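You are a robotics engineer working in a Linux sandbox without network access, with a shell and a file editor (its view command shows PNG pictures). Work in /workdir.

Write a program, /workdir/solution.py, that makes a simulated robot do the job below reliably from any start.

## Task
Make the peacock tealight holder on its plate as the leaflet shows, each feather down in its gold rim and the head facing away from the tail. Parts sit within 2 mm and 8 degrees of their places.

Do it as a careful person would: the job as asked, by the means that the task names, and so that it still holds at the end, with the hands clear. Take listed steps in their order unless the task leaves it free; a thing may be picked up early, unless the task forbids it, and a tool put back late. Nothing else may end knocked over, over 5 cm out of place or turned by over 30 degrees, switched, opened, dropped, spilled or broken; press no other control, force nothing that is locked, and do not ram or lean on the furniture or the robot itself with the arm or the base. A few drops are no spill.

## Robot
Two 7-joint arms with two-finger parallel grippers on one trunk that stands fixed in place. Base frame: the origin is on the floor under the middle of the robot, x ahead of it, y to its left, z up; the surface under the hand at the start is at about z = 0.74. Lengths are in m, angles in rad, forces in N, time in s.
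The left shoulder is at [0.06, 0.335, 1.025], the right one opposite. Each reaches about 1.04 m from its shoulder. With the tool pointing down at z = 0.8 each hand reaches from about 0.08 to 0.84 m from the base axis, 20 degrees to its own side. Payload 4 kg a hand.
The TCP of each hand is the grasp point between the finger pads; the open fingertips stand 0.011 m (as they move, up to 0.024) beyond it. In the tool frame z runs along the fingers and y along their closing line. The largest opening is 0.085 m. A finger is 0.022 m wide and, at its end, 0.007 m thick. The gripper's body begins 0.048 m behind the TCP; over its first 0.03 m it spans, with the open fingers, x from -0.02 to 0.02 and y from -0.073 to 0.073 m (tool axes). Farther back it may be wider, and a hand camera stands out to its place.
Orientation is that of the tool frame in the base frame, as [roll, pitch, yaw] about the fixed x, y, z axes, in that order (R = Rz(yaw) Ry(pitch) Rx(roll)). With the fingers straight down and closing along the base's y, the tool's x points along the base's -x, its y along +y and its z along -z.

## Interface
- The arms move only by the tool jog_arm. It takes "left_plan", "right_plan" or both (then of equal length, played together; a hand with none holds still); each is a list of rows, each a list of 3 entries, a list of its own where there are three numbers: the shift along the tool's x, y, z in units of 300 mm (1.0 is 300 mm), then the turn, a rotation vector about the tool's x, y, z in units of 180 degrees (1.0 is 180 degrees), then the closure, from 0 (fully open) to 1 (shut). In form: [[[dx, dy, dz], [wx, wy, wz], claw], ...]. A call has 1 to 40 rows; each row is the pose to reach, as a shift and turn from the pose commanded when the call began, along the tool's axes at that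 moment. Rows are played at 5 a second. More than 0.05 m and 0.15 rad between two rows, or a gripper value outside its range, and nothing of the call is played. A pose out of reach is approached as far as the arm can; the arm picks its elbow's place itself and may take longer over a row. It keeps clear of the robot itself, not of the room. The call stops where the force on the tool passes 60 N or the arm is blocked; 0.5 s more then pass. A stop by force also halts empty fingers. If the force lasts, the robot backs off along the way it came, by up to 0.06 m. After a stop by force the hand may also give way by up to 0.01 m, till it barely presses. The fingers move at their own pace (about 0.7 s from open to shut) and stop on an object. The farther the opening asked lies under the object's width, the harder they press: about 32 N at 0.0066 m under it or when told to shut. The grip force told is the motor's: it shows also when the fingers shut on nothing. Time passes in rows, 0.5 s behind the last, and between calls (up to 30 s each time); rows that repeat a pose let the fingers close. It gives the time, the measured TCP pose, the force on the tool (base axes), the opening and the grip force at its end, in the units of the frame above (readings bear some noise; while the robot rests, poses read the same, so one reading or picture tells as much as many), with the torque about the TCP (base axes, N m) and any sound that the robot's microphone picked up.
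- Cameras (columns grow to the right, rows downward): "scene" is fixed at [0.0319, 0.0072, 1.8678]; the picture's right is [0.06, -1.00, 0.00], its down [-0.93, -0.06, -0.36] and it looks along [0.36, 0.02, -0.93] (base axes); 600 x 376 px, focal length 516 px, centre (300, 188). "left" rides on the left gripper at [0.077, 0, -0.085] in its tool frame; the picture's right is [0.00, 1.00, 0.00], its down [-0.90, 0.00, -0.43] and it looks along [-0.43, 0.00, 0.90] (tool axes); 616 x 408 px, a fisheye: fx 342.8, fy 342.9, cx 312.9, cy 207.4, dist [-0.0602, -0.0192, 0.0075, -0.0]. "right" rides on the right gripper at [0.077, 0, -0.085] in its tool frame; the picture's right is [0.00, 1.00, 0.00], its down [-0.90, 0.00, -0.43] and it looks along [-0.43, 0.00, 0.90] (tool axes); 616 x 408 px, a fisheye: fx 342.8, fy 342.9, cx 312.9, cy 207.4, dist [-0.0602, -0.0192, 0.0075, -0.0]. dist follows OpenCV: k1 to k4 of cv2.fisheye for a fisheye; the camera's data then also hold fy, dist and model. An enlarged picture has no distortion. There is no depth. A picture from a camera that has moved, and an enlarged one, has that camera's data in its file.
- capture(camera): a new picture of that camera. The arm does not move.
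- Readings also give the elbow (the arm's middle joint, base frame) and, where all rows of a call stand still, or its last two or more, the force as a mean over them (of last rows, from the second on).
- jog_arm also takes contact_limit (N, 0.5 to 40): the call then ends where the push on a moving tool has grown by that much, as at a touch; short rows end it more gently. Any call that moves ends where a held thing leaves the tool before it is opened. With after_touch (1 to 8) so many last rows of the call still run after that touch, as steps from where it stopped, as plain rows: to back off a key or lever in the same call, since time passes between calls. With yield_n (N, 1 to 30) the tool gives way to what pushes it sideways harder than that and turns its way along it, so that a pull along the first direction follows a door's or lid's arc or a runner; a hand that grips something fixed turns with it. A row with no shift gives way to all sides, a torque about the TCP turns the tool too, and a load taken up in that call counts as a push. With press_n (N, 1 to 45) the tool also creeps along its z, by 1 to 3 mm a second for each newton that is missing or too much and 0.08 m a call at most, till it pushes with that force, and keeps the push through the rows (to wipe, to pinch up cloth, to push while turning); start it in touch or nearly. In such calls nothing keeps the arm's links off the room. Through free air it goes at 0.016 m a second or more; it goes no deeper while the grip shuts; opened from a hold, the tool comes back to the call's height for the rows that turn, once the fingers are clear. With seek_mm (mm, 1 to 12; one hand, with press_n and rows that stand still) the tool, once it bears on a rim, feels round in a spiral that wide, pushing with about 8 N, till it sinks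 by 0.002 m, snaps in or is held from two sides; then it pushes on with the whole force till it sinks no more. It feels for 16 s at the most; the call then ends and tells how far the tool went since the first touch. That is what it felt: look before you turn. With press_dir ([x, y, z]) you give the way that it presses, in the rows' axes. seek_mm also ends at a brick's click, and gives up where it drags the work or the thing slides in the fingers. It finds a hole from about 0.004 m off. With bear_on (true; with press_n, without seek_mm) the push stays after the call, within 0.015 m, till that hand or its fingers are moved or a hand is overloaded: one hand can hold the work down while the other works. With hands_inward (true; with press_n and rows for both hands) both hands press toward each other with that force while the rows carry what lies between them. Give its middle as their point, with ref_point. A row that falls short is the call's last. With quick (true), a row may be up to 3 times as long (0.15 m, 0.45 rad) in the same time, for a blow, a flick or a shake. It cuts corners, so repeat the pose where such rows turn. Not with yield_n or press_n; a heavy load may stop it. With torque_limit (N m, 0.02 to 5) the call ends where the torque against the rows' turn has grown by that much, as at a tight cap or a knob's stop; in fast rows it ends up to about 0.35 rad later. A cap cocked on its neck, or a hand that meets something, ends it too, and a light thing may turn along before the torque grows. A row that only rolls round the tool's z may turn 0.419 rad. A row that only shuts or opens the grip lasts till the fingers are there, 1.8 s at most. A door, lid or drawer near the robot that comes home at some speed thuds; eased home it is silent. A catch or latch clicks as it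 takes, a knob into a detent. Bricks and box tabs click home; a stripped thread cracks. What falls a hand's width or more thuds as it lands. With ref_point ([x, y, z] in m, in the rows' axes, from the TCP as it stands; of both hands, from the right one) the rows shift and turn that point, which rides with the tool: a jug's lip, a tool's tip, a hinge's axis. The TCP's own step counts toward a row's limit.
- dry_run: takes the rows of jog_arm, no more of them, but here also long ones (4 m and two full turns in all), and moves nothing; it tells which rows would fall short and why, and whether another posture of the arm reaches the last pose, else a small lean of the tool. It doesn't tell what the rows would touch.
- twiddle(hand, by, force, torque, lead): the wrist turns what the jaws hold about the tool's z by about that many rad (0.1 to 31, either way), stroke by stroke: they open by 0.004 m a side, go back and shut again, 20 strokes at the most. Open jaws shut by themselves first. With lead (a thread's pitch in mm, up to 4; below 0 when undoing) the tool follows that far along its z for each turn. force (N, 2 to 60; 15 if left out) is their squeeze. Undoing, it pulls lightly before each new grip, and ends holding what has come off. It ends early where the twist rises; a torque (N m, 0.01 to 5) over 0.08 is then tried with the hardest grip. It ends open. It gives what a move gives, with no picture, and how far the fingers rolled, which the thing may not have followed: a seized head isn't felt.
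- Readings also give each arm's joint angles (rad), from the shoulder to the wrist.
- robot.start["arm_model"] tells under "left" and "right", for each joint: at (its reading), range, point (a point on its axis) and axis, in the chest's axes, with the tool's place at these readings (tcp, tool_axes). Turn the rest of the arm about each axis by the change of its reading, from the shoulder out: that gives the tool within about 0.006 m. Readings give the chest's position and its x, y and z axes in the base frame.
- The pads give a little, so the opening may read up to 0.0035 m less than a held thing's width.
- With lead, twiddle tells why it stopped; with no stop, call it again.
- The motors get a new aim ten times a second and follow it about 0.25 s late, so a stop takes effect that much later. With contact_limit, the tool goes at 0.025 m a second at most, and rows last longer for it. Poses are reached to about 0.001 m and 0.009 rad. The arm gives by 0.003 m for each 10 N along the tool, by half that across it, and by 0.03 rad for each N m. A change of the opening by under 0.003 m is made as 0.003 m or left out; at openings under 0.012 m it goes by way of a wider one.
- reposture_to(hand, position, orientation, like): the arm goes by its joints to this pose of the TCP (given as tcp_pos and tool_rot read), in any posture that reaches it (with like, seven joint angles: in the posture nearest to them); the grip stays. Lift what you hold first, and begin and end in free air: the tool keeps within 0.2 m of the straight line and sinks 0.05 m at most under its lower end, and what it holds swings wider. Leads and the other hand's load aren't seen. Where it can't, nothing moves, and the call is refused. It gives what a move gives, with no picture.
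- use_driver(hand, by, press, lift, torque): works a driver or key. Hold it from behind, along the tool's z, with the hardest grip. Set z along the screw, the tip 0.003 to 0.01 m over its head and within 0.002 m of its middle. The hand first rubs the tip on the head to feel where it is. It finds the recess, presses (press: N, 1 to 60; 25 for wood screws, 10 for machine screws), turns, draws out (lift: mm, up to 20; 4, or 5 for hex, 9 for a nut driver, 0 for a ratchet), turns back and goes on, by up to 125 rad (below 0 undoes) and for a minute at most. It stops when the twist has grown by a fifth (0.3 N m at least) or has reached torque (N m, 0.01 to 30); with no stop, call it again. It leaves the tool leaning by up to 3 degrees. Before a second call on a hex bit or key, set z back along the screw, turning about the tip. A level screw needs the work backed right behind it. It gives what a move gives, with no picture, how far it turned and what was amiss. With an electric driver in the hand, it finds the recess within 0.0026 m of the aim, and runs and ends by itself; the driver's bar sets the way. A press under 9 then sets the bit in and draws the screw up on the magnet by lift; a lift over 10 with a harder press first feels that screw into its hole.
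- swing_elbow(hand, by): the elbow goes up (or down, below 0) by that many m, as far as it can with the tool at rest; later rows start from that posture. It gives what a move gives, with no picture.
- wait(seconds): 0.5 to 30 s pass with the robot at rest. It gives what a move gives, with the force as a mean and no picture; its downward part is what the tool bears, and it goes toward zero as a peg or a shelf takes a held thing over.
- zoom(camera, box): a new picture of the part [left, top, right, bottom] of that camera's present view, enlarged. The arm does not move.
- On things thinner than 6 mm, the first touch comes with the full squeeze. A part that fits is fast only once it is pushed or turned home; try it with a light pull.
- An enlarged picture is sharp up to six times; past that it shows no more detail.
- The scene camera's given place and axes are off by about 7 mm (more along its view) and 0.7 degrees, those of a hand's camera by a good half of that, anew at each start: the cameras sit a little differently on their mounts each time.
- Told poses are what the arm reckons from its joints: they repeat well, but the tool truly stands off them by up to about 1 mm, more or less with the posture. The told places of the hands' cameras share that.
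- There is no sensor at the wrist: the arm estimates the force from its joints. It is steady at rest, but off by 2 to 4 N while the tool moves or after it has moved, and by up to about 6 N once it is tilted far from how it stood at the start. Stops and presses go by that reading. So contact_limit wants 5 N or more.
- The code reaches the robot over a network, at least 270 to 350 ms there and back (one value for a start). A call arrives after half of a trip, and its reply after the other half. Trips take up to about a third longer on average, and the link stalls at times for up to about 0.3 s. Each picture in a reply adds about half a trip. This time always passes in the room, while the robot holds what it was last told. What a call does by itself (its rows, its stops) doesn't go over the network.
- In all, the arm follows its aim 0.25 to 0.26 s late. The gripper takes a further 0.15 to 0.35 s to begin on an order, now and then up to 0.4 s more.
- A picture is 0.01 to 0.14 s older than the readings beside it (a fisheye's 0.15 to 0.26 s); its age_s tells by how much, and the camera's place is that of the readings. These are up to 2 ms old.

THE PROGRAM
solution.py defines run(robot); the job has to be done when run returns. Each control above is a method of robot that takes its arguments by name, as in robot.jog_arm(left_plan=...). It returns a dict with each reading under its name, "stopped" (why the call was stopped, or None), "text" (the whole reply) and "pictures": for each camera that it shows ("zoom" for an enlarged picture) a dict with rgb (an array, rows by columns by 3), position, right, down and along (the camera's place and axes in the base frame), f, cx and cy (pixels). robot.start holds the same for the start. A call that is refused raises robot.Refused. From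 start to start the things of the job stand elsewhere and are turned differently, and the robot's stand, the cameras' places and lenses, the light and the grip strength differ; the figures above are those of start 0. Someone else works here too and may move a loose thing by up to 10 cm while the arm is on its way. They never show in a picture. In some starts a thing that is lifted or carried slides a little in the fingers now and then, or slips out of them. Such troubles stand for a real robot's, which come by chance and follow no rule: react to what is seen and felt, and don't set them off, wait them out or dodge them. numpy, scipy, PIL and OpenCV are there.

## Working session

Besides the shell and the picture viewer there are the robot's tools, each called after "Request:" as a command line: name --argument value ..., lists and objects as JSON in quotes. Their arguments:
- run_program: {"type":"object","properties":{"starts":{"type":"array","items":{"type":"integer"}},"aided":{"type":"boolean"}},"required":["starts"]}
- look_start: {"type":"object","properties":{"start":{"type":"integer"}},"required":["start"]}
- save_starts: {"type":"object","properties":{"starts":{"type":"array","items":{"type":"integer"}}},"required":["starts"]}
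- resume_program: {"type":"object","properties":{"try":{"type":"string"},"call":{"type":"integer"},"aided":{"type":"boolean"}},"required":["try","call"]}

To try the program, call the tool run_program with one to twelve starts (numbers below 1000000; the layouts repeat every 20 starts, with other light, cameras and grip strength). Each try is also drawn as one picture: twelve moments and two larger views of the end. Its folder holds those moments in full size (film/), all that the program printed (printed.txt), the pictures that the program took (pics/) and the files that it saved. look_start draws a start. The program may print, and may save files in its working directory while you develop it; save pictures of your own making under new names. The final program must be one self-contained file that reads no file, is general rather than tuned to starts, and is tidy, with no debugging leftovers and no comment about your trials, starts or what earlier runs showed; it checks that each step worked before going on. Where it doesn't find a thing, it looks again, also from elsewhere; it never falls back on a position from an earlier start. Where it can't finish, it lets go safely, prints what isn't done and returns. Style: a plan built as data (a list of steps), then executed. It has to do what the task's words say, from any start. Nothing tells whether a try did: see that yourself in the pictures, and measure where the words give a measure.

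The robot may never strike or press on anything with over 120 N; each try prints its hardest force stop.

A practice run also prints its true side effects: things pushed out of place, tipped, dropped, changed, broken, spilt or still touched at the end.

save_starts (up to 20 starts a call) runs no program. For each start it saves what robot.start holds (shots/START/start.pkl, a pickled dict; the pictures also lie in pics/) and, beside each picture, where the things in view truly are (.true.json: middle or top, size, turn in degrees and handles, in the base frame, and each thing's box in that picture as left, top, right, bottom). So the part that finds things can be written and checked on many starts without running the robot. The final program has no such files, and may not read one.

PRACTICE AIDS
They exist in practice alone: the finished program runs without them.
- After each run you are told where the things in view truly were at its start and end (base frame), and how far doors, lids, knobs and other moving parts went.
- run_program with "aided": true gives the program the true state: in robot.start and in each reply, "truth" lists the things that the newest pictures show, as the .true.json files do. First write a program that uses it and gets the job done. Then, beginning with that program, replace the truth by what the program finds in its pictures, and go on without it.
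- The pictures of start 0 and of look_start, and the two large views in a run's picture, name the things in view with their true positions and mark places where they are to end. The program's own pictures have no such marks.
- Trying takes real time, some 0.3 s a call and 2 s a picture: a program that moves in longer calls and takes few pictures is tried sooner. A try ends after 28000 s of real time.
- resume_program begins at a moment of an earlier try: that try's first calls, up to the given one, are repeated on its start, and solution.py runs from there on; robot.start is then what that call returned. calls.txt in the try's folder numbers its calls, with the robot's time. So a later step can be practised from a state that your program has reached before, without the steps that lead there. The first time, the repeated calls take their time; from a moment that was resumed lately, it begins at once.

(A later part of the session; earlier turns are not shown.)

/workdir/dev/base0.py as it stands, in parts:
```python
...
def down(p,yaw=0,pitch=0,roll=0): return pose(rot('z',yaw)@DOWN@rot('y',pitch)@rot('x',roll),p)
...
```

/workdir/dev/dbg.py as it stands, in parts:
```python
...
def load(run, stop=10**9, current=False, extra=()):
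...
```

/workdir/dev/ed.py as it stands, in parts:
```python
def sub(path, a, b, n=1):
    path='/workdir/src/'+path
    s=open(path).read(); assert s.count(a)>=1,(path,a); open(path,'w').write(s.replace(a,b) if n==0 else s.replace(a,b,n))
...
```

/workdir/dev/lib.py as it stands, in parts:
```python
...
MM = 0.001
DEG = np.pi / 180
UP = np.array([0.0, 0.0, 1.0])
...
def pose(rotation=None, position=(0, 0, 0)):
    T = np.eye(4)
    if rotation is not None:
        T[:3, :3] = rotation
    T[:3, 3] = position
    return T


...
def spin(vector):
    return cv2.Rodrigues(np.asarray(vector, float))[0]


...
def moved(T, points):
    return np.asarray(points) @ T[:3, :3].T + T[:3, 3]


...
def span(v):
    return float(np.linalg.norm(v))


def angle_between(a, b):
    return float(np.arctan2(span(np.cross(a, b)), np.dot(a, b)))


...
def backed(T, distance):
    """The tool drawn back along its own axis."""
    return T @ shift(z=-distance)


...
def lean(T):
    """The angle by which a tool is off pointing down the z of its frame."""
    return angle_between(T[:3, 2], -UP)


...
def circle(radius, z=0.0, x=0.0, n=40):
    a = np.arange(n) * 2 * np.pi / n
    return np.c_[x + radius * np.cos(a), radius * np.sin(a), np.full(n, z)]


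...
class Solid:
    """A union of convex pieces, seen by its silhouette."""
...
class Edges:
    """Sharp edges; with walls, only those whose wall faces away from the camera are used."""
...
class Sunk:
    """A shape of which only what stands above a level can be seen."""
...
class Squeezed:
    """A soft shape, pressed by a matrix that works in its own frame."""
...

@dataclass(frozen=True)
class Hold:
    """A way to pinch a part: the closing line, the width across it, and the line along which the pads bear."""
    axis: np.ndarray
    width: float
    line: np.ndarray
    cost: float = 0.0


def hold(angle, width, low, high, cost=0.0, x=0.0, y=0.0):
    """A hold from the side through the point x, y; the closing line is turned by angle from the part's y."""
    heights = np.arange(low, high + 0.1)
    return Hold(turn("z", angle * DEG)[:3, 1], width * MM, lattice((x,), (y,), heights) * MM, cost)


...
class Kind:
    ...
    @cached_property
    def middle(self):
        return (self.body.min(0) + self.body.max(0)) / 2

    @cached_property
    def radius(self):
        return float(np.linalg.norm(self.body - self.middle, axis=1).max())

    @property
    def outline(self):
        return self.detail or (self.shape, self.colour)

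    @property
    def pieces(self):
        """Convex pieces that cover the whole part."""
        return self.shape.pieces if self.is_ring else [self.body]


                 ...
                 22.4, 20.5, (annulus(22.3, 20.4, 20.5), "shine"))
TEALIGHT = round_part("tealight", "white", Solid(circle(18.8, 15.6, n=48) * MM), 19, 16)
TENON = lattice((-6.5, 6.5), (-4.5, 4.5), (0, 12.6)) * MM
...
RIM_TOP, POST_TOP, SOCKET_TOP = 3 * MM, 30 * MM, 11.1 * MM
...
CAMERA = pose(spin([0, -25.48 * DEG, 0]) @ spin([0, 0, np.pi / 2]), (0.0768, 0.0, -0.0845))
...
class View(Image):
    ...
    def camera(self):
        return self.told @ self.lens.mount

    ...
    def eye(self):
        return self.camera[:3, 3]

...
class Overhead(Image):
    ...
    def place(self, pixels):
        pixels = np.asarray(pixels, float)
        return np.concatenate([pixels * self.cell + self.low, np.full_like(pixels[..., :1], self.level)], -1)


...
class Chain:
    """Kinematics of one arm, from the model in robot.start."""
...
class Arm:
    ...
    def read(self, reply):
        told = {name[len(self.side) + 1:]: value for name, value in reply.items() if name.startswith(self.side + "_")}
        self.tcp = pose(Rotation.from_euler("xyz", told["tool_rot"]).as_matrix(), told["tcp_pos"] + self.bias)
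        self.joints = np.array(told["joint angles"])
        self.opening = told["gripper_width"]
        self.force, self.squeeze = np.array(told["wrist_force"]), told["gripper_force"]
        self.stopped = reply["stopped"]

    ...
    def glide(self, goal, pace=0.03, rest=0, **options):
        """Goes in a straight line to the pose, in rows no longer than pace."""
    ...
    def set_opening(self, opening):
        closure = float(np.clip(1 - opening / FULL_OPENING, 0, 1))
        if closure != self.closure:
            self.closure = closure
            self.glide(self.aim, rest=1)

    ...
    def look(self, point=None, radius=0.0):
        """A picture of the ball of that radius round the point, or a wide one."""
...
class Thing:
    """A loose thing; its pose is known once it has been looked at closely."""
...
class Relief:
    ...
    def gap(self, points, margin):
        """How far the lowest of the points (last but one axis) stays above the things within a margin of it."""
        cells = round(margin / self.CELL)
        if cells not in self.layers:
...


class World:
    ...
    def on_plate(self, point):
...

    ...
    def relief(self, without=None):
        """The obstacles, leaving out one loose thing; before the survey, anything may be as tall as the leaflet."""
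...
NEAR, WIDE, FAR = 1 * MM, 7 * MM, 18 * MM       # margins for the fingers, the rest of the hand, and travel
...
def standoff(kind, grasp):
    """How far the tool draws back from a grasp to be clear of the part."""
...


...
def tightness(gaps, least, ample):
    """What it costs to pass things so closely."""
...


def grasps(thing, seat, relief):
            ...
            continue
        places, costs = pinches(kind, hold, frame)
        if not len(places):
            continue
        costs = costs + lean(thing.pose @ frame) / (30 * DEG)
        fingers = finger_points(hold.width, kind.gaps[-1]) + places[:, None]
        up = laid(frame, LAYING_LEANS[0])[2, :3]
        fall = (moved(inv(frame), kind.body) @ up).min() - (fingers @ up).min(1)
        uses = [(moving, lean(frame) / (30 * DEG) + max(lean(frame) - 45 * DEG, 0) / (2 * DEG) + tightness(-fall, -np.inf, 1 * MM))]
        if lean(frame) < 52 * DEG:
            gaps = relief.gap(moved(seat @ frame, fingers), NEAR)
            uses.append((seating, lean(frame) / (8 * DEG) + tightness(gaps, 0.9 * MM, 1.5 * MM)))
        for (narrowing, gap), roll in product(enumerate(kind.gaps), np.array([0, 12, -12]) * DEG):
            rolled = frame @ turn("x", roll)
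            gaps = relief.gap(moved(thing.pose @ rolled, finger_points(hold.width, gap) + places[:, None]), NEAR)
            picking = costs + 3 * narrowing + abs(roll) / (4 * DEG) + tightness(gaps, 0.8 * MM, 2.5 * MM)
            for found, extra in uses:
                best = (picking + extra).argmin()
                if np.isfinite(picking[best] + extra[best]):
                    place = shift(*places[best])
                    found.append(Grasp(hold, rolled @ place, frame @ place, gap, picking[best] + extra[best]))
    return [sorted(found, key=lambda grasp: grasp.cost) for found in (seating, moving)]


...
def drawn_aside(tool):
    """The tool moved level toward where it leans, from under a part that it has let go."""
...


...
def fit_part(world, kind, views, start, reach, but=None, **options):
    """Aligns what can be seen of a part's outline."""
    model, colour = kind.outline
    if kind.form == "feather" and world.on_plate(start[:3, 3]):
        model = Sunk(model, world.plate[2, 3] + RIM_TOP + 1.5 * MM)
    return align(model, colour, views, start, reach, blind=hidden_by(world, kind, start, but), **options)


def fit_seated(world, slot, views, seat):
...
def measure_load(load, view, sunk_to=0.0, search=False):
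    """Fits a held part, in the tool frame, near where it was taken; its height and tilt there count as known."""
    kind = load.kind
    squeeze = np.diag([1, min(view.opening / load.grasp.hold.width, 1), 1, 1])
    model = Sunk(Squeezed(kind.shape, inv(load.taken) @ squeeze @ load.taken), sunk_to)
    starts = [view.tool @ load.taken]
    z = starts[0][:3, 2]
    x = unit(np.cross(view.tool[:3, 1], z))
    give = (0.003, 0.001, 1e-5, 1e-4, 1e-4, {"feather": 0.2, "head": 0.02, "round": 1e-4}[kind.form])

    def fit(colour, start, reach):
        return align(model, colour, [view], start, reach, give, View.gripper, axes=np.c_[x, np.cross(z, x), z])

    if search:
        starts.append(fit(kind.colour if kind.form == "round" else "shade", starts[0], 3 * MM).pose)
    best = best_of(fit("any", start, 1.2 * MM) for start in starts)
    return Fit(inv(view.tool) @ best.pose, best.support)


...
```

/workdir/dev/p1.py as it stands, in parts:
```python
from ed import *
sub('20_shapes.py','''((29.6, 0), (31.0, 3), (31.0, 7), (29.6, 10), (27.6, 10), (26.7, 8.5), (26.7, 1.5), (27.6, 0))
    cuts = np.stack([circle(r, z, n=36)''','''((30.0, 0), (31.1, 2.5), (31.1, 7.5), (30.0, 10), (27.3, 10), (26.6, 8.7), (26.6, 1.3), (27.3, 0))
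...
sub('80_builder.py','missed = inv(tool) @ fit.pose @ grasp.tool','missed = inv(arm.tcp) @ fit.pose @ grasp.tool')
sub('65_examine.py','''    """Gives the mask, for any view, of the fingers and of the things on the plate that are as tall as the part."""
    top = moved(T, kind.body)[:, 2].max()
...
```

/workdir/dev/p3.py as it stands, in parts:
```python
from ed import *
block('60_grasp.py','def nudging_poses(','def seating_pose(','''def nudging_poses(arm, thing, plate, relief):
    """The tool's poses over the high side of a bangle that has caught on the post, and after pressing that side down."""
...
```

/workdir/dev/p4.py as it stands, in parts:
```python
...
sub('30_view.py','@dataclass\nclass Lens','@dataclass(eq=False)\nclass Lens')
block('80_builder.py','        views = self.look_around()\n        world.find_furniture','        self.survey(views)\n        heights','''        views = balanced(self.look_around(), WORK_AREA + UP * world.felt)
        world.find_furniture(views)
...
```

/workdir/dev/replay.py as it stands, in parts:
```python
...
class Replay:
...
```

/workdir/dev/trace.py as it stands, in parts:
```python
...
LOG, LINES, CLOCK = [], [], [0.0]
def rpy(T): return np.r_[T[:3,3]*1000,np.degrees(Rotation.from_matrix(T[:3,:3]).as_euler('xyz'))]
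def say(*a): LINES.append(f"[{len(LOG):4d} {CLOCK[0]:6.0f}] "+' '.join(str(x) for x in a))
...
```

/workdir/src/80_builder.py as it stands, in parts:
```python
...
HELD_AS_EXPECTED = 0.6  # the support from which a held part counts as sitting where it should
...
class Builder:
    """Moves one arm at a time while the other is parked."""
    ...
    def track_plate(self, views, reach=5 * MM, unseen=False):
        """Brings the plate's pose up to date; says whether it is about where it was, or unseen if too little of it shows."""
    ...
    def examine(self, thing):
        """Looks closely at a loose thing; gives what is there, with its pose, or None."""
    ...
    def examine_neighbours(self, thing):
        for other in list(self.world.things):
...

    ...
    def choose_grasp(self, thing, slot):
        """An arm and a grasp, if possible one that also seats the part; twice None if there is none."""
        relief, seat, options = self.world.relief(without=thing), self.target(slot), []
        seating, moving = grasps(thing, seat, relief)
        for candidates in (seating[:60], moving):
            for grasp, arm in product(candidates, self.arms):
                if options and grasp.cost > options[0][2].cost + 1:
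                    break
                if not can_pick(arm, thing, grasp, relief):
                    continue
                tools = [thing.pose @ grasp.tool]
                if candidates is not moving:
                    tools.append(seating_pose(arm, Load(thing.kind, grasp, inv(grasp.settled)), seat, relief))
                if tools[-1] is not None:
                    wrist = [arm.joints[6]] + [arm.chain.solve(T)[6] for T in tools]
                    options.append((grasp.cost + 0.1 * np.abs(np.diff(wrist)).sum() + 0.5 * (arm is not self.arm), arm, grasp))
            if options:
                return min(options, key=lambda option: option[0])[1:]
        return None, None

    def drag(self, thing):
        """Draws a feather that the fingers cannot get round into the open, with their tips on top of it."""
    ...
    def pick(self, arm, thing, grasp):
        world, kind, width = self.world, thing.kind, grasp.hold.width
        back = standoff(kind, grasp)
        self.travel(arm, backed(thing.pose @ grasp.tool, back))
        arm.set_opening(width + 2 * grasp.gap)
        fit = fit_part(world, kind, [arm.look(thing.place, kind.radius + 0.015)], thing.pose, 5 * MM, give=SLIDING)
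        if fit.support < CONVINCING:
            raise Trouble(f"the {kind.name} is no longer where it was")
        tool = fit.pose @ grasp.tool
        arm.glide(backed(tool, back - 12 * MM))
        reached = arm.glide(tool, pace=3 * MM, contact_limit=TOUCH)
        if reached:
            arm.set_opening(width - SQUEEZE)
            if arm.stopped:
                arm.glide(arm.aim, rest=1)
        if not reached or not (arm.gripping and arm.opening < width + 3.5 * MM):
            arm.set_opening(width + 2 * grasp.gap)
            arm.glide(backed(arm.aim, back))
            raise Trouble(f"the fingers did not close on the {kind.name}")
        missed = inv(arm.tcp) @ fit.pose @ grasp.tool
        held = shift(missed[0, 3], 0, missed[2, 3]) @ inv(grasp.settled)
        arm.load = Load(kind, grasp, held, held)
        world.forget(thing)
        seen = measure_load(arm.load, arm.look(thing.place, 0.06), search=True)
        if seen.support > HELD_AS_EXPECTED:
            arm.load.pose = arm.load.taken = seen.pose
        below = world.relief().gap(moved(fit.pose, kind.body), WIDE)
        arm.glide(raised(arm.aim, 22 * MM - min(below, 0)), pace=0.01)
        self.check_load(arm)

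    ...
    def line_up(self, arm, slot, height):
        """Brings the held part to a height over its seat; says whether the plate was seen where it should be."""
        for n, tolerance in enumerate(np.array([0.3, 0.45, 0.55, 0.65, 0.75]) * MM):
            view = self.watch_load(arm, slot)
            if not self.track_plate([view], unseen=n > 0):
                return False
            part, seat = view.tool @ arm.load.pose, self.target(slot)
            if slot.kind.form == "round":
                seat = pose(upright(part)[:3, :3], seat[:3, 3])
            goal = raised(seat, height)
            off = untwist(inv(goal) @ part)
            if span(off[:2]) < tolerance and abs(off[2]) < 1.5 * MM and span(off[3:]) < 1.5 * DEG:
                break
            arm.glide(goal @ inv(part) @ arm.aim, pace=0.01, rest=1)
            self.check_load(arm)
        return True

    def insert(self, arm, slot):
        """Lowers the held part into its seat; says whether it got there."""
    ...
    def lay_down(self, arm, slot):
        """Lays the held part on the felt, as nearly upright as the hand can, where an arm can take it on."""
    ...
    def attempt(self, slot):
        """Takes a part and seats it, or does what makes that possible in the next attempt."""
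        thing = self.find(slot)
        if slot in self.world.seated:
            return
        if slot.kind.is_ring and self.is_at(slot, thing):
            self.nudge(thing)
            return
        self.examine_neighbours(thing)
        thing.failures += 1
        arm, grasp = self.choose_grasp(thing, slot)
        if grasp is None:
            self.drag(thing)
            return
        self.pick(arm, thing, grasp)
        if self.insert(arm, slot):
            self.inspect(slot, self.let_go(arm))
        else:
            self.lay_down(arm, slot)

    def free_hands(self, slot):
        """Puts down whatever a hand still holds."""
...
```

```bash
cd /workdir/dev && cat > e.py <<'E'
from ed import *
sub('20_shapes.py','''@dataclass(frozen=True)
class Hold:''','''def drum(radius, height):
    """The whole top edge of a cylinder, and the side of its foot that faces the camera."""
    ring = circle(1.0, n=100)
    outward = np.vstack([ring, -ring, -ring])
    return Edges(np.vstack([circle(radius, z, n=100) for z in (height, height, 0.3)]) * MM, np.cross(UP, outward), outward, walls=True)


@dataclass(frozen=True)
class Hold:''')
sub('20_shapes.py','''Solid(circle(18.8, 15.6, n=48) * MM), 19, 16)''','''Solid(circle(18.8, 15.6, n=48) * MM), 19, 16, (drum(19, 16), "any"))''')
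sub('20_shapes.py','''    @property
    def outline(self):''','''    def footing(self, down):
        """How far inside its base the part's weight falls when it is tilted so that this is its way down."""
        base = cv2.convexHull((self.body[self.body[:, 2] < 0.1 * MM, :2] / MM).astype(np.float32))
        moments = cv2.moments(base)
        weight = np.array([moments["m10"], moments["m01"]]) / moments["m00"] + down[:2] * self.middle[2] / MM / max(-down[2], 0.1)
        return cv2.pointPolygonTest(base, weight.tolist(), True) * MM

    @property
    def outline(self):''')
sub('65_examine.py','''        model = Sunk(model, world.plate[2, 3] + RIM_TOP + 1.5 * MM)
''','''        model = Sunk(model, world.plate[2, 3] + RIM_TOP + 1.5 * MM)
    elif colour == "any" and world.on_plate(start[:3, 3]):
        model, colour = kind.shape, kind.colour     # among the plate's many edges only its colour tells it
''')
sub('65_examine.py','''    model = Sunk(Squeezed(kind.shape, inv''','''    shape = kind.outline[0] if kind.outline[1] == "any" else kind.shape
    model = Sunk(Squeezed(shape, inv''')
sub('60_grasp.py','''        uses = [(moving, lean(frame) / (30 * DEG) + max(lean(frame) - 45 * DEG, 0) / (2 * DEG) + tightness(-fall, -np.inf, 1 * MM))]
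        if lean(frame) < 52 * DEG:
            gaps = relief.gap(moved(seat @ frame, fingers), NEAR)
            uses.append((seating, lean(frame) / (8 * DEG) + tightness(gaps, 0.9 * MM, 1.5 * MM)))
''','''        toppling = tightness(max(kind.footing(-up), 0), -1, 4 * MM) + tightness(-fall, -np.inf, 1 * MM)
        uses = [(moving, lean(frame) / (30 * DEG) + max(lean(frame) - 45 * DEG, 0) / (2 * DEG) + toppling)]
        glancing = angle_between(moved(frame, CAMERA[:3, 3] - UP * 0.02), UP)
        if lean(frame) < 52 * DEG and glancing < 62 * DEG:
            gaps = relief.gap(moved(seat @ frame, fingers), NEAR)
            uses.append((seating, (lean(frame) + max(glancing - 40 * DEG, 0)) / (8 * DEG) + tightness(gaps, 0.9 * MM, 1.5 * MM)))
''')
sub('80_builder.py','''        seen = measure_load(arm.load, arm.look(thing.place, 0.06), search=True)
        if seen.support > HELD_AS_EXPECTED:
            arm.load.pose = arm.load.taken = seen.pose
''','''        if grasp.seats:
            seen = measure_load(arm.load, arm.look(thing.place, 0.06), search=True)
            if seen.support > HELD_AS_EXPECTED:
                arm.load.pose = arm.load.taken = seen.pose
''')
sub('60_grasp.py','''    cost: float


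@dataclass
class Load''','''    cost: float
    seats: bool             # whether it is meant to seat the part, or only to move it


@dataclass
class Load''')
sub('60_grasp.py','''gap, picking[best] + extra[best]))''','''gap, picking[best] + extra[best], found is seating))''')
sub('80_builder.py','''                if candidates is not moving:''','''                if grasp.seats:''')
sub('80_builder.py','''        if self.insert(arm, slot):''','''        if grasp.seats and self.insert(arm, slot):''')
sub('80_builder.py','''self.track_plate([view], unseen=n > 0)''','''self.track_plate([view], (2.5 if n else 5) * MM, unseen=n > 0)''')
E
python e.py && cat > exp3.py <<'E'
def tr(b, p):
    r = LOG[-1][2]; ts = r['truth']; ts = ts['things'] if isinstance(ts, dict) else ts
    t = min(ts, key=lambda t: span(np.array(t['centre'])-p))
    return (np.array(t['centre'])*1000, t['tilt']) if span(np.array(t['centre'])-p) < 0.025 else None
def let_go(self, arm):
    load, arm.load = arm.load, None
    T = arm.tcp @ load.pose; p = moved(T, load.kind.middle)
    arm.look(p, 0.04); say('EXP before', rpy(T), 'tilt', round(angle_between(T[:3,2],UP)/DEG), tr(self, p))
    arm.set_opening(load.grasp.hold.width + 2 * load.kind.gaps[-1])
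    arm.look(p, 0.04); say('EXP open', tr(self, p))
    level = angle_between(T[:3, 2], UP) < 15 * DEG
    if not level:
        arm.glide(drawn_aside(arm.aim), pace=0.004)
        arm.look(p, 0.04); say('EXP aside', tr(self, p))
    arm.glide(backed(arm.aim, standoff(load.kind, load.grasp)), pace=0.01)
    thing = Thing(load.kind, p, T if level else None, sightings=2)
    self.world.things.append(thing)
    return thing
Builder.let_go = let_go
def execute(b, plan):
    w = b.world
    todo = [t for t in w.things if t.kind.form == 'feather' and t.sightings > 1]
    ts = b.arms[0].robot.start['truth']; ts = ts['things'] if isinstance(ts, dict) else ts
    def known_flat(t): return any(span(np.array(q['centre'][:2])-t.place[:2]) < 0.012 and q['tilt'] < 50 and 'feather' in q['name'] for q in ts)
    for t in [t for t in todo if not known_flat(t)]:
        if t not in w.things: continue
        for n in range(5):
            try:
                t = b.examine(t)
                if t is None or t.kind.form != 'feather': break
                slot = next(s for s in plan if s.kind is t.kind)
                b.examine_neighbours(t)
                arm, grasp = b.choose_grasp(t, slot)
                if grasp is None: b.drag(t); continue
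                if angle_between(t.pose[:3,2], UP) < 50*DEG: say('EXP fine after', n); break
                b.pick(arm, t, grasp); b.lay_down(arm, slot); t = w.things[-1]
            except Trouble as e:
                say('EXP trouble', e); b.free_hands(plan[0]); break
E
cd .. && ./build.sh dev/trace.py dev/exp3.py && python -c "import ast;ast.parse(open('solution.py').read())" && python - <<'E'
import sys; sys.path.insert(0,'/workdir/dev')
import lib as M, numpy as np
for d in ((.42,.9),(.84,.54),(1,0)):
    print([round(k.footing(np.r_[np.array(d)*.643,-.766])*1000,1) for k in (M.GREEN,M.TEAL,M.HEAD,M.CUP)])
E
```

```text
[1.4, 4.9, -27.2, 13.8]
[2.2, 5.6, -26.0, 13.8]
[4.2, 7.6, -27.5, 13.8]
```

Request:
run_program --starts '[4,7,0,10]' --aided true

```text
start 4: the program ran to its end; ended at 337 s after 130 calls; force stops 0; side effects: none; picture: runs/019_start4/film.png
truly, at the start (base frame, m): peacock plate middle [0.463, -0.075, 0.772], turned -90.0 degrees; purple silk bangle middle [0.293, -0.157, 0.754], turned -177.0 degrees; gold silk bangle middle [0.296, -0.061, 0.756], turned 180.0 degrees; purple silk bangle middle [0.437, -0.471, 0.745], turned 114.0 degrees; candle cup middle [0.434, -0.286, 0.761], turned 87.0 degrees; tealight middle [0.525, -0.284, 0.759], turned -126.0 degrees; peacock head middle [0.537, -0.441, 0.78], turned -135.0 degrees; large teal feather middle [0.668, 0.168, 0.746], turned 137.0 degrees; large blue feather middle [0.544, 0.165, 0.757], turned 12.0 degrees; large teal feather middle [0.355, 0.289, 0.749], turned 168.0 degrees; large blue feather middle [0.454, 0.08, 0.757], turned 16.0 degrees; large teal feather middle [0.483, 0.288, 0.75], turned -43.0 degrees; large blue feather middle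 [0.404, 0.267, 0.757], turned 169.0 degrees; large teal feather middle [0.31, 0.082, 0.757], turned 3.0 degrees; small green feather middle [0.285, 0.196, 0.746], turned 53.0 degrees; small green feather middle [0.332, 0.166, 0.757], turned 19.0 degrees
truly, at the end (base frame, m): peacock plate middle [0.463, -0.075, 0.772], turned -90.0 degrees; purple silk bangle middle [0.293, -0.157, 0.754], turned -177.0 degrees; gold silk bangle middle [0.296, -0.061, 0.756], turned 180.0 degrees; purple silk bangle middle [0.437, -0.471, 0.745], turned 114.0 degrees; candle cup middle [0.434, -0.286, 0.761], turned 87.0 degrees; tealight middle [0.525, -0.284, 0.759], turned -126.0 degrees; peacock head middle [0.537, -0.441, 0.78], turned -135.0 degrees; large teal feather middle [0.668, 0.168, 0.746], turned 137.0 degrees; large blue feather middle [0.544, 0.165, 0.757], turned 12.0 degrees; large teal feather middle [0.343, -0.256, 0.757], turned -135.0 degrees; large blue feather middle [0.454, 0.08, 0.757], turned 16.0 degrees; large teal feather middle [0.483, 0.288, 0.75], turned -43.0 degrees; large blue feather middle [0.404, 0.267, 0.757], turned 169.0 degrees; large teal feather middle [0.31, 0.082, 0.757], turned 3.0 degrees; small green feather middle [0.285, 0.196, 0.746], turned 53.0 degrees; small green feather middle [0.332, 0.166, 0.757], turned 19.0 degrees
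parking: the left arm was stopped on its way: it fell short
parking: the left arm was stopped on its way: it fell short
parking: the left arm was stopped on its way: it fell short
Not done: small green feather in inner rim 1; small green feather in inner rim 2; small green feather in inner rim 3; small green feather in inner rim 4; small green feather in inner rim 5; large teal feather in outer rim 1; large teal feather in outer rim 3; large teal feather in outer rim 5; large teal feather in outer rim 7; large blue feather in outer rim 2; large blue feather in outer rim 4; large blue feather in outer rim 6; purple bangle number 1 on the post; gold bangle number 2 on the post; purple bangle number 3 on the post; candle cup in the post; tealight in the cup; peacock head in its socket
calls 130 sim 337 cpu 21 real 182

start 7: the program ran to its end; ended at 283 s after 106 calls; force stops 0; side effects: none; picture: runs/019_start7/film.png
truly, at the start (base frame, m): peacock plate middle [0.513, -0.025, 0.772], turned -90.0 degrees; purple silk bangle middle [0.357, -0.02, 0.756], turned 89.0 degrees; gold silk bangle middle [0.379, -0.374, 0.756], turned 48.0 degrees; purple silk bangle middle [0.53, -0.294, 0.756], turned 5.0 degrees; candle cup middle [0.359, -0.234, 0.761], turned 101.0 degrees; tealight middle [0.627, -0.223, 0.759], turned -38.0 degrees; peacock head middle [0.574, -0.388, 0.78], turned 14.0 degrees; large teal feather middle [0.577, 0.141, 0.757], turned -161.0 degrees; large blue feather middle [0.638, 0.157, 0.757], turned -99.0 degrees; large teal feather middle [0.511, 0.318, 0.757], turned -65.0 degrees; large blue feather middle [0.338, 0.061, 0.752], turned -34.0 degrees; large teal feather middle [0.578, 0.32, 0.757],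 turned 155.0 degrees; large blue feather middle [0.441, 0.252, 0.757], turned -153.0 degrees; large teal feather middle [0.332, 0.115, 0.757], turned -179.0 degrees; small green feather middle [0.403, 0.143, 0.757], turned -10.0 degrees; small green feather middle [0.491, 0.213, 0.757], turned 20.0 degrees
truly, at the end (base frame, m): peacock plate middle [0.513, -0.025, 0.772], turned -90.0 degrees; purple silk bangle middle [0.357, -0.02, 0.756], turned 89.0 degrees; gold silk bangle middle [0.379, -0.374, 0.756], turned 48.0 degrees; purple silk bangle middle [0.53, -0.294, 0.756], turned 5.0 degrees; candle cup middle [0.359, -0.234, 0.761], turned 101.0 degrees; tealight middle [0.627, -0.223, 0.759], turned -38.0 degrees; peacock head middle [0.574, -0.388, 0.78], turned 14.0 degrees; large teal feather middle [0.577, 0.141, 0.757], turned -161.0 degrees; large blue feather middle [0.638, 0.157, 0.757], turned -99.0 degrees; large teal feather middle [0.511, 0.318, 0.757], turned -65.0 degrees; large blue feather middle [0.338, 0.061, 0.752], turned -34.0 degrees; large teal feather middle [0.578, 0.32, 0.757], turned 155.0 degrees; large blue feather middle [0.441, 0.252, 0.757], turned -153.0 degrees; large teal feather middle [0.332, 0.115, 0.757], turned -179.0 degrees; small green feather middle [0.403, 0.143, 0.757], turned -10.0 degrees; small green feather middle [0.491, 0.213, 0.757], turned 20.0 degrees
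Not done: small green feather in inner rim 1; small green feather in inner rim 2; small green feather in inner rim 3; small green feather in inner rim 4; small green feather in inner rim 5; large teal feather in outer rim 1; large teal feather in outer rim 3; large teal feather in outer rim 5; large teal feather in outer rim 7; large blue feather in outer rim 2; large blue feather in outer rim 4; large blue feather in outer rim 6; purple bangle number 1 on the post; gold bangle number 2 on the post; purple bangle number 3 on the post; candle cup in the post; tealight in the cup; peacock head in its socket
calls 106 sim 283 cpu 20 real 149

start 0: the program ran to its end; ended at 310 s after 118 calls; force stops 0; side effects: none; picture: runs/019_start0/film.png
truly, at the start (base frame, m): peacock plate middle [0.412, 0.025, 0.772], turned -90.0 degrees; purple silk bangle middle [0.254, -0.163, 0.756], turned 89.0 degrees; gold silk bangle middle [0.373, -0.188, 0.756], turned -2.0 degrees; purple silk bangle middle [0.497, -0.361, 0.745], turned -144.0 degrees; candle cup middle [0.235, -0.047, 0.757], turned -100.0 degrees; tealight middle [0.533, -0.16, 0.759], turned -172.0 degrees; peacock head middle [0.405, -0.365, 0.78], turned 1.0 degrees; large teal feather middle [0.459, 0.187, 0.757], turned -48.0 degrees; large blue feather middle [0.538, 0.264, 0.757], turned 10.0 degrees; large teal feather middle [0.28, 0.414, 0.746], turned -98.0 degrees; large blue feather middle [0.232, 0.014, 0.749], turned 94.0 degrees; large teal feather middle [0.336, 0.409, 0.746], turned 32.0 degrees; large blue feather middle [0.305, 0.329, 0.757], turned 123.0 degrees; large teal feather middle [0.347, 0.224, 0.757], turned 65.0 degrees; small green feather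 middle [0.255, 0.125, 0.757], turned -32.0 degrees; small green feather middle [0.223, 0.344, 0.746], turned -113.0 degrees
truly, at the end (base frame, m): peacock plate middle [0.412, 0.025, 0.772], turned -90.0 degrees; purple silk bangle middle [0.254, -0.163, 0.756], turned 89.0 degrees; gold silk bangle middle [0.373, -0.188, 0.756], turned -2.0 degrees; purple silk bangle middle [0.497, -0.361, 0.745], turned -144.0 degrees; candle cup middle [0.235, -0.047, 0.757], turned -100.0 degrees; tealight middle [0.533, -0.16, 0.759], turned -172.0 degrees; peacock head middle [0.405, -0.365, 0.78], turned 1.0 degrees; large teal feather middle [0.459, 0.187, 0.757], turned -48.0 degrees; large blue feather middle [0.538, 0.264, 0.757], turned 10.0 degrees; large teal feather middle [0.28, 0.414, 0.746], turned -98.0 degrees; large blue feather middle [0.476, -0.173, 0.757], turned 127.0 degrees; large teal feather middle [0.336, 0.409, 0.746], turned 32.0 degrees; large blue feather middle [0.305, 0.329, 0.757], turned 123.0 degrees; large teal feather middle [0.347, 0.224, 0.757], turned 65.0 degrees; small green feather middle [0.255, 0.125, 0.757], turned -32.0 degrees; small green feather middle [0.223, 0.344, 0.746], turned -113.0 degrees
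Not done: small green feather in inner rim 1; small green feather in inner rim 2; small green feather in inner rim 3; small green feather in inner rim 4; small green feather in inner rim 5; large teal feather in outer rim 1; large teal feather in outer rim 3; large teal feather in outer rim 5; large teal feather in outer rim 7; large blue feather in outer rim 2; large blue feather in outer rim 4; large blue feather in outer rim 6; purple bangle number 1 on the post; gold bangle number 2 on the post; purple bangle number 3 on the post; candle cup in the post; tealight in the cup; peacock head in its socket
calls 118 sim 310 cpu 20 real 161

start 10: the program ran to its end; ended at 282 s after 103 calls; force stops 0; side effects: none; picture: runs/019_start10/film.png
truly, at the start (base frame, m): peacock plate middle [0.513, -0.025, 0.772], turned -90.0 degrees; purple silk bangle middle [0.361, -0.282, 0.756], turned -96.0 degrees; gold silk bangle middle [0.363, -0.375, 0.752], turned -40.0 degrees; purple silk bangle middle [0.507, -0.289, 0.756], turned 93.0 degrees; candle cup middle [0.481, -0.211, 0.761], turned 101.0 degrees; tealight middle [0.621, -0.204, 0.759], turned 98.0 degrees; peacock head middle [0.524, -0.387, 0.78], turned 64.0 degrees; large teal feather middle [0.737, 0.218, 0.746], turned -124.0 degrees; large blue feather middle [0.619, 0.222, 0.757], turned 79.0 degrees; large teal feather middle [0.458, 0.25, 0.757], turned 148.0 degrees; large blue feather middle [0.484, 0.143, 0.757], turned 20.0 degrees; large teal feather middle [0.471, 0.331, 0.753], turned 97.0 degrees; large blue feather middle [0.571, 0.337, 0.749], turned 18.0 degrees; large teal feather middle [0.352, 0.131, 0.757], turned -135.0 degrees; small green feather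 middle [0.353, 0.067, 0.757], turned -137.0 degrees; small green feather middle [0.351, 0.314, 0.757], turned 39.0 degrees
truly, at the end (base frame, m): peacock plate middle [0.513, -0.025, 0.772], turned -90.0 degrees; purple silk bangle middle [0.361, -0.282, 0.756], turned -96.0 degrees; gold silk bangle middle [0.363, -0.375, 0.752], turned -40.0 degrees; purple silk bangle middle [0.507, -0.289, 0.756], turned 93.0 degrees; candle cup middle [0.481, -0.211, 0.761], turned 101.0 degrees; tealight middle [0.621, -0.204, 0.759], turned 98.0 degrees; peacock head middle [0.524, -0.387, 0.78], turned 64.0 degrees; large teal feather middle [0.737, 0.218, 0.746], turned -124.0 degrees; large blue feather middle [0.619, 0.222, 0.757], turned 79.0 degrees; large teal feather middle [0.458, 0.25, 0.757], turned 148.0 degrees; large blue feather middle [0.484, 0.143, 0.757], turned 20.0 degrees; large teal feather middle [0.471, 0.331, 0.753], turned 97.0 degrees; large blue feather middle [0.384, -0.17, 0.757], turned -98.0 degrees; large teal feather middle [0.352, 0.131, 0.757], turned -135.0 degrees; small green feather middle [0.353, 0.067, 0.757], turned -137.0 degrees; small green feather middle [0.351, 0.314, 0.757], turned 39.0 degrees
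parking: the left arm was stopped on its way: it fell short
parking: the left arm was stopped on its way: it fell short
parking: the left arm was stopped on its way: it fell short
Not done: small green feather in inner rim 1; small green feather in inner rim 2; small green feather in inner rim 3; small green feather in inner rim 4; small green feather in inner rim 5; large teal feather in outer rim 1; large teal feather in outer rim 3; large teal feather in outer rim 5; large teal feather in outer rim 7; large blue feather in outer rim 2; large blue feather in outer rim 4; large blue feather in outer rim 6; purple bangle number 1 on the post; gold bangle number 2 on the post; purple bangle number 3 on the post; candle cup in the post; tealight in the cup; peacock head in its socket
calls 103 sim 282 cpu 16 real 143
```

```bash
cd /workdir/runs && for r in 019_*; do echo == $r; grep -v "^      " $r/trace.txt | grep -v "calibrate\|survey\|track_plate\|head" | sed 's/  */ /g; s/small green feather/green/g; s/large \(teal\|blue\) feather/\1/g; s/TRUE.*//; s/examine.*->/ex/; s/array//' | cut -c1-130; done
```

```text
== 019_start0
[ 51 194] ex green [428.3 357.2 751.4 -0. 0. 123.4] s1.00 n1 mid [426.2 360.3 757.7] 
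[ 51 194] choose_grasp left w16 gap3.5 lean0 cost-1.8 [ 0. 0. 28.7 180. 0. 180. ] tool [ 428.3 357.2 780.1 -180. -0. -56.6] 
[ 51 194] EXP fine after 0
[ 56 202] ex green [429.3 232.2 751.4 0. 0. 41.5] s1.00 n1 mid [432.1 234.6 757.1] 
[ 56 202] choose_grasp left w16 gap3.5 lean0 cost-1.8 [ 0. 0. 28.7 180. 0. 180. ] tool [ 429.3 232.2 780.1 180. -0. -138.5] 
[ 56 202] EXP fine after 0
[ 61 210] ex green [359.2 266.1 751.4 -0. 0. 169.1] s1.00 n1 mid [355.6 266.8 757.5] 
[ 66 217] ex teal [ 349.6 229.2 751.4 -0. -0. -115.4] s0.95 n1 mid [347.2 224. 757.4] 
[ 66 217] choose_grasp left w16 gap3.5 lean0 cost-1.8 [ 0. 0. 28.7 180. 0. 180. ] tool [ 359.2 266.1 780.1 -180. -0. -10.9] 
[ 66 217] EXP fine after 0
[ 72 237] REFUSED reposture_to it found no way there; nothing moved
[ 74 239] REFUSED reposture_to it found no way there; nothing moved
[ 75 239] REFUSED reposture_to it found no way there; nothing moved
[ 75 239] examine TROUBLE the right arm cannot go there: it found no way there; nothing moved
[ 75 239] EXP trouble the right arm cannot go there: it found no way there; nothing moved
[ 80 246] ex blue [237.7 19.2 751.5 89.7 26.8 -85.6] s0.73 n1 mid [232.2 13.7 749. ] 
[ 85 253] ex None 
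[ 85 253] choose_grasp right w12 gap3.5 lean90 cost32.8 [ -12.1 23.9 6. -90. 0. -153.2] tool [ 231.9 18.8 778.3 -179.7 -0. 94.5] 
[ 92 267] pick opening 11.6 F 19.2 load [ -12. 24.4 6. -90. 0. -153.2] 
[ 92 267] route right 4 legs 
[ 99 280] EXP before [ 470.3 -173.6 758.6 36.7 16.9 -47.4] tilt 40 (([ 472., -180., 762.]), 42)
[ 101 282] EXP open (([ 473., -179., 761.]), 40)
[ 103 285] EXP aside (([ 476., -173., 757.]), 0)
[ 104 287] lay_down blue [ 472.3 -181. 761.4] s0.80 n2 
[ 111 296] ex blue [ 473.3 -168.6 751. 4.3 1.5 -53.6] s0.83 n1 mid [ 476.4 -173.6 756.7] 
[ 116 302] ex tealight [ 533.5 -160.2 751.4 0. 0. -1.5] s0.94 n1 mid [ 533.5 -160.2 758.9] 
[ 116 302] choose_grasp right w24 gap3.5 lean0 cost-0.9 [ 0. 0. 28.4 180. 0. 180. ] tool [ 472. -170.5 779.4 175.7 -1.5 126.4] 
[ 116 302] EXP fine after 1
== 019_start10
[ 50 178] ex green [526.1 291.9 753. -0. 0. 107. ] s1.00 n1 mid [525. 295.4 757.8] 
[ 50 178] choose_grasp left w16 gap3.5 lean0 cost-1.8 [ 0. 0. 28.7 180. 0. 180. ] tool [ 526.1 291.9 781.7 -180. -0. -73. ] 
[ 50 178] EXP fine after 0
[ 57 194] ex green [345.1 -50.2 747.8 -89.3 23.9 89.5] s0.82 n1 mid [339.2 -46.8 746.4] 
[ 57 194] choose_grasp none 
[ 62 208] drag green [320.1 -50.2 747.8 -89.3 23.9 89.5] s0.82 n1 
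[ 68 214] ex green [326.1 -49.9 753.1 179.7 0.1 69.4] s1.00 n1 mid [327.5 -46.4 747.2] 
[ 68 214] choose_grasp left w16 gap2.0 lean120 cost61.3 [-17. -5.9 -11.8 0. 60. 19. ] tool [314.6 -63.7 764.9 179.5 -60. 50.8] 
[ 69 214] REFUSED reposture_to it found no way there; nothing moved
[ 71 225] REFUSED reposture_to it found no way there; nothing moved
[ 73 230] REFUSED reposture_to it found no way there; nothing moved
[ 73 230] pick TROUBLE the left arm cannot go there: it found no way there; nothing moved
[ 73 230] EXP trouble the left arm cannot go there: it found no way there; nothing moved
[ 79 240] ex blue [ 580.5 332.3 752.1 90.1 26.9 -161.4] s0.86 n1 mid [573.8 336.3 749.5] 
[ 79 240] choose_grasp left w12 gap3.5 lean90 cost33.1 [ -12.5 24.8 6. -90. 0. -153.2] tool [578.5 338. 779.9 179.9 -0.1 18.6] 
[ 86 254] pick opening 11.2 F 23.9 load [ -11.9 24.4 6. -90. 0. -153.2] 
[ 86 254] route left 4 legs 
[ 93 267] EXP before [ 390.4 -176.2 760.6 36.9 16.7 86.8] tilt 40 (([ 393., -169., 763.]), 39)
[ 95 269] EXP open (([ 391., -168., 761.]), 43)
[ 97 274] EXP aside (([ 384., -170., 757.]), 0)
[ 98 276] lay_down blue [ 394.3 -169.6 763.5] s0.80 n2 
[ 99 277] examine TROUBLE the left arm was stopped on its way: it fell short
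[ 99 277] EXP trouble the left arm was stopped on its way: it fell short
[ 99 277] route left 4 legs 
[ 100 278] examine TROUBLE the left arm was stopped on its way: it fell short
[ 100 278] EXP trouble the left arm was stopped on its way: it fell short
== 019_start4
[ 48 174] ex green [ 421.4 211.8 751.5 0. 0. -133.6] s1.00 n1 mid [418.9 209.1 757. ] 
[ 48 174] choose_grasp right w16 gap3.5 lean0 cost-1.8 [ 0. 0. 28.7 180. 0. 180. ] tool [421.4 211.8 780.2 180. -0. 46.4] 
[ 48 174] EXP fine after 0
[ 53 181] ex green [ 315.3 44.8 751.5 0. 0. -156.6] s0.99 n1 mid [311.9 43.4 757.2] 
[ 58 187] ex teal [ 315.3 81.5 751.5 0. -0. -177.2] s0.98 n1 mid [309.6 81.2 756.4] 
[ 58 187] choose_grasp right w16 gap3.5 lean0 cost-1.8 [ 0. 0. 28.7 180. 0. 180. ] tool [315.3 44.8 780.2 180. -0. 23.4] 
[ 58 187] EXP fine after 0
[ 65 207] ex teal [348.1 284. 751.7 -91.5 27.7 -11.8] s0.78 n1 mid [354.2 288.8 748.9] 
[ 70 217] ex blue [397.8 267.9 751.5 -0. 0. -10.5] s1.00 n1 mid [403.4 266.8 757. ] 
[ 70 217] choose_grasp right w12 gap3.5 lean90 cost32.9 [-12.1 -23.9 6. -90. 0. -26.8] tool [349.8 290.5 778.3 178.7 0.8 -11.1] 
[ 77 231] pick opening 11.2 F 15.0 load [-12.2 -24.2 6. -90. 0. -26.8] 
[ 77 231] route right 4 legs 
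[ 84 247] EXP before [ 336.8 -255.4 758.6 -37.2 17. 40. ] tilt 40 (([ 340., -248., 762.]), 41)
[ 86 249] EXP open (([ 341., -249., 761.]), 40)
[ 88 252] EXP aside (([ 343., -256., 757.]), 0)
[ 89 254] lay_down teal [ 339.7 -248.3 761.4] s0.80 n2 
[ 95 264] ex teal [ 338.8 -260.2 751.5 0. -0. 45.4] s0.95 n1 mid [ 342.8 -256.1 756.4] 
[ 95 264] choose_grasp left w24 gap3.5 lean0 cost-1.8 [ 0. 0. 28.4 180. 0. 180. ] tool [ 338.8 -260.2 779.9 180. 0. -134.6] 
[ 95 264] EXP fine after 1
[ 103 290] ex green [603.6 215.1 747.9 -90.4 24.5 -94.1] s0.92 n1 mid [609.3 211.3 746.3] 
[ 103 290] choose_grasp left w12 gap3.5 lean90 cost42.4 [-11.6 -25.3 11.9 102. 0. 143.2] tool [ 615.6 214.3 775.6 -167.7 12.4 86.1
[ 110 304] pick opening 11.6 F 15.0 load [-12.1 -25.7 6. 90. 0. 143.2] 
[ 110 304] route left 4 legs 
[ 113 313] REFUSED reposture_to it found no way there; nothing moved
[ 115 318] REFUSED reposture_to it found no way there; nothing moved
[ 117 321] REFUSED reposture_to it found no way there; nothing moved
[ 117 321] lay_down TROUBLE the left arm cannot go there: it found no way there; nothing moved
[ 117 321] EXP trouble the left arm cannot go there: it found no way there; nothing moved
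[ 118 321] REFUSED reposture_to it found no way there; nothing moved
[ 119 321] REFUSED reposture_to it found no way there; nothing moved
[ 120 321] REFUSED reposture_to it found no way there; nothing moved
[ 120 321] lay_down TROUBLE the left arm cannot go there: it found no way there; nothing moved
[ 122 327] EXP before [ 408.8 -253.4 757.5 -54.3 8.2 -32.4] tilt 55 None
[ 124 329] EXP open None
[ 126 332] EXP aside None
== 019_start7
[ 50 178] ex green [342.2 172.9 746.9 90.2 -23.5 -89.1] s0.89 n1 mid [336.3 169.4 748.4] 
[ 50 178] choose_grasp right w12 gap3.5 lean90 cost44.8 [ 12.7 25.1 11.9 -102. 0. 153.2] tool [330.3 171.1 775. 167.8 -3.4 91. ] 
[ 57 193] pick opening 11.8 F 18.4 load [ 12.6 26. 6. -90. 0. 153.2] 
[ 57 193] route right 4 legs 
[ 64 206] EXP before [ 462.9 -212.1 756. 36.7 -16.9 -157.8] tilt 40 None
[ 66 207] EXP open None
[ 68 210] EXP aside None
[ 69 212] lay_down green [ 459.6 -209.6 761.6] s0.80 n2 
[ 75 221] ex green [ 461.8 -215.6 751. -0. 0. -174.6] s1.00 n1 mid [ 458.1 -215.9 756.4] 
[ 75 221] choose_grasp right w16 gap3.5 lean0 cost-1.8 [ 0. 0. 28.7 180. 0. 180. ] tool [ 461.8 -215.6 779.8 -180. -0. 5.4] 
[ 75 221] EXP fine after 1
[ 80 228] ex teal [336.7 114.4 750.6 -90.3 -89.7 89. ] s0.87 n1 mid [330.8 114.6 756.3] 
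[ 85 233] ex blue [344.2 58.3 749.1 -17.8 26.4 145.5] s0.98 n1 mid [337. 61.2 751.6] 
[ 85 233] choose_grasp right w24 gap3.5 lean30 cost11.6 [ 12. 0. 26.2 180. 30. 0. ] tool [310.5 115. 762.6 179.4 -60. -0.7] 
[ 87 237] REFUSED reposture_to it found no way there; nothing moved
[ 89 241] REFUSED reposture_to it found no way there; nothing moved
[ 91 243] REFUSED reposture_to it found no way there; nothing moved
[ 91 243] pick TROUBLE the right arm cannot go there: it found no way there; nothing moved
[ 91 243] EXP trouble the right arm cannot go there: it found no way there; nothing moved
[ 91 243] route right 4 legs 
[ 100 266] ex green [546.8 375.1 740. 0. 0. -16.4] s1.00 n1 mid [550.4 374. 744.5] 
[ 100 266] choose_grasp left w16 gap3.5 lean0 cost-1.8 [ 0. 0. 28.7 180. 0. 0. ] tool [ 546.8 375.1 768.8 -180. 0. -16.4] 
[ 100 266] EXP fine after 0
[ 105 275] ex green [ 364.2 -88.8 751. -0. -0. -102.1] s1.00 n1 mid [363.5 -92.4 756.9] 
[ 105 275] choose_grasp left w16 gap3.5 lean0 cost-1.8 [ 0. 0. 28.7 180. 0. 0. ] tool [ 364.2 -88.8 779.8 180. -0. -102.1] 
[ 105 275] EXP fine after 0
```

View /workdir/runs/019_start10/film.png

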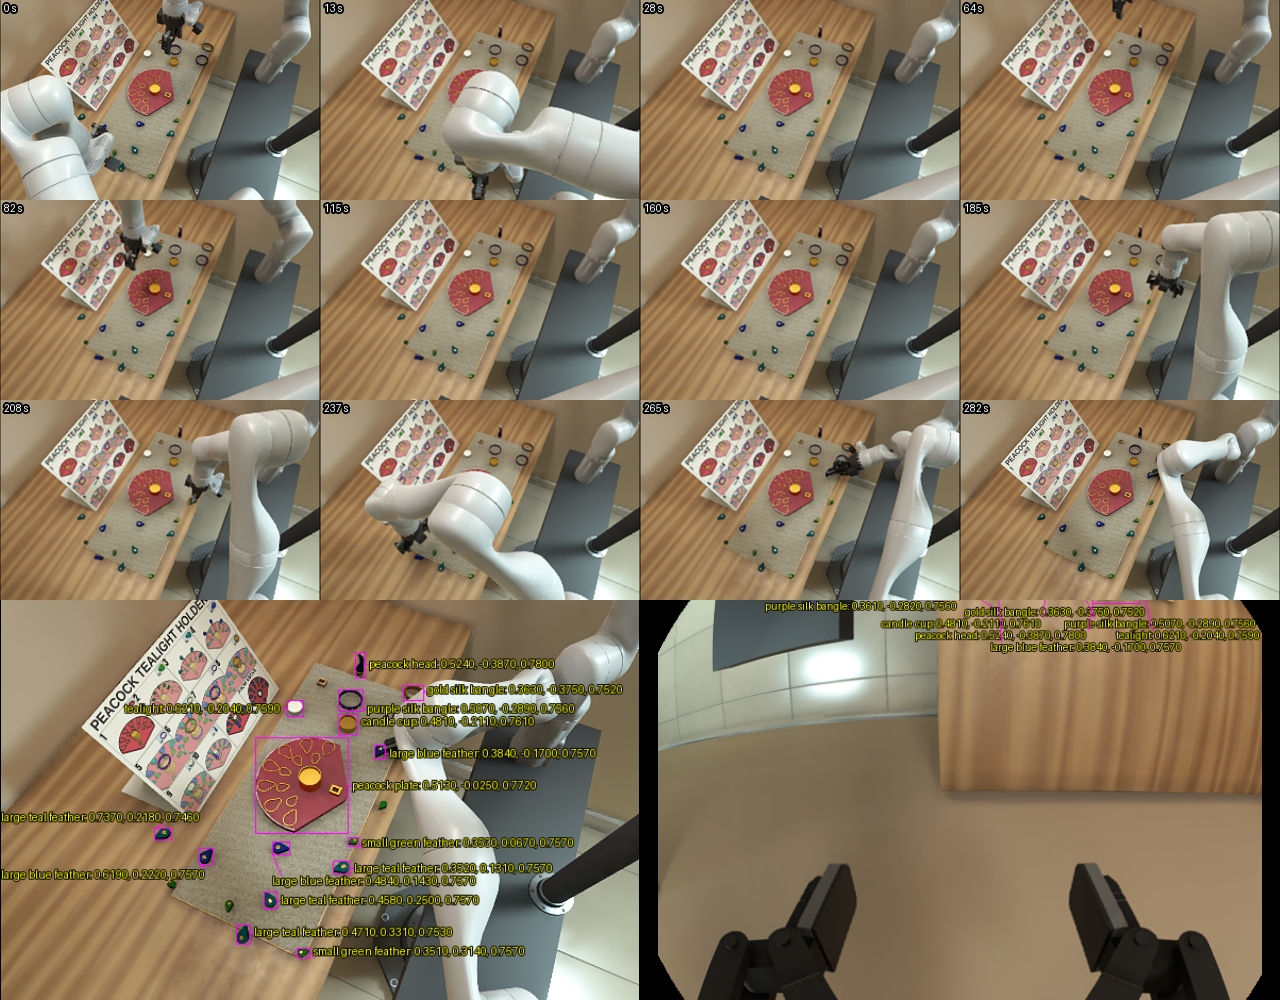

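```bash
cd /workdir/dev && cat > t4.py <<'E'
from replay import *
import lib as M
np.set_printoptions(precision=2,suppress=True,linewidth=200)
def pts(ch,j):
    T=np.eye(4); P=[]
    for i,(p,a) in enumerate(zip(ch.points,ch.axes)):
        P.append(M.moved(T,p)); R=M.spin(a*(j[i]-ch.zero[i])); T=T@M.pose(R,p-R@p)
    return np.array(P+[(T@ch.tool)[:3,3]])
for run in sorted(os.listdir('/workdir/runs')):
    if not os.path.exists(f'/workdir/runs/{run}/log.pkl'): continue
    R=Replay(run)
    if 'arm_model' not in R.start: continue
    ch={s:M.Chain(R.start,s) for s in('left','right')}
    last=None
    for i,(n,k,r) in enumerate(R.log):
        if isinstance(r,str) and n=='reposture_to':
            P=pts(ch[k['hand']],np.array(k['like']))
            if last is None or i-last>2: print(run,i,k['hand'][0],'like',np.array(k['like']),'elb',P[3],'wr',P[5],'tcp',P[7],r[:30], 'retry ok' if sum(isinstance(x[2],str) for x in R.log[i:i+5])<3 else 'FAIL')
            last=i
R=Replay('019_start10')
print(M.Chain(R.start,'left').points)
for i in (97,98,99,100): print(R.log[i][2]['text'][:700] if i==98 else '', R.log[i][2]['left_joint angles'],R.log[i][2]['left_elbow'],R.log[i][2]['left_tcp_pos'])
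E
python t4.py
```

```text
Traceback (most recent call last):
  File "/workdir/dev/t4.py", line 11, in <module>
    R=Replay(run)
  File "/workdir/dev/replay.py", line 12, in __init__
    D = pickle.load(open(f'/workdir/runs/{run}/log.pkl', 'rb')); s.start, s.log, s.i, s.stop = D['start'], D['log'], 0, stop
                                                                                               ~^^^^^^^^^
TypeError: list indices must be integers or slices, not str
```

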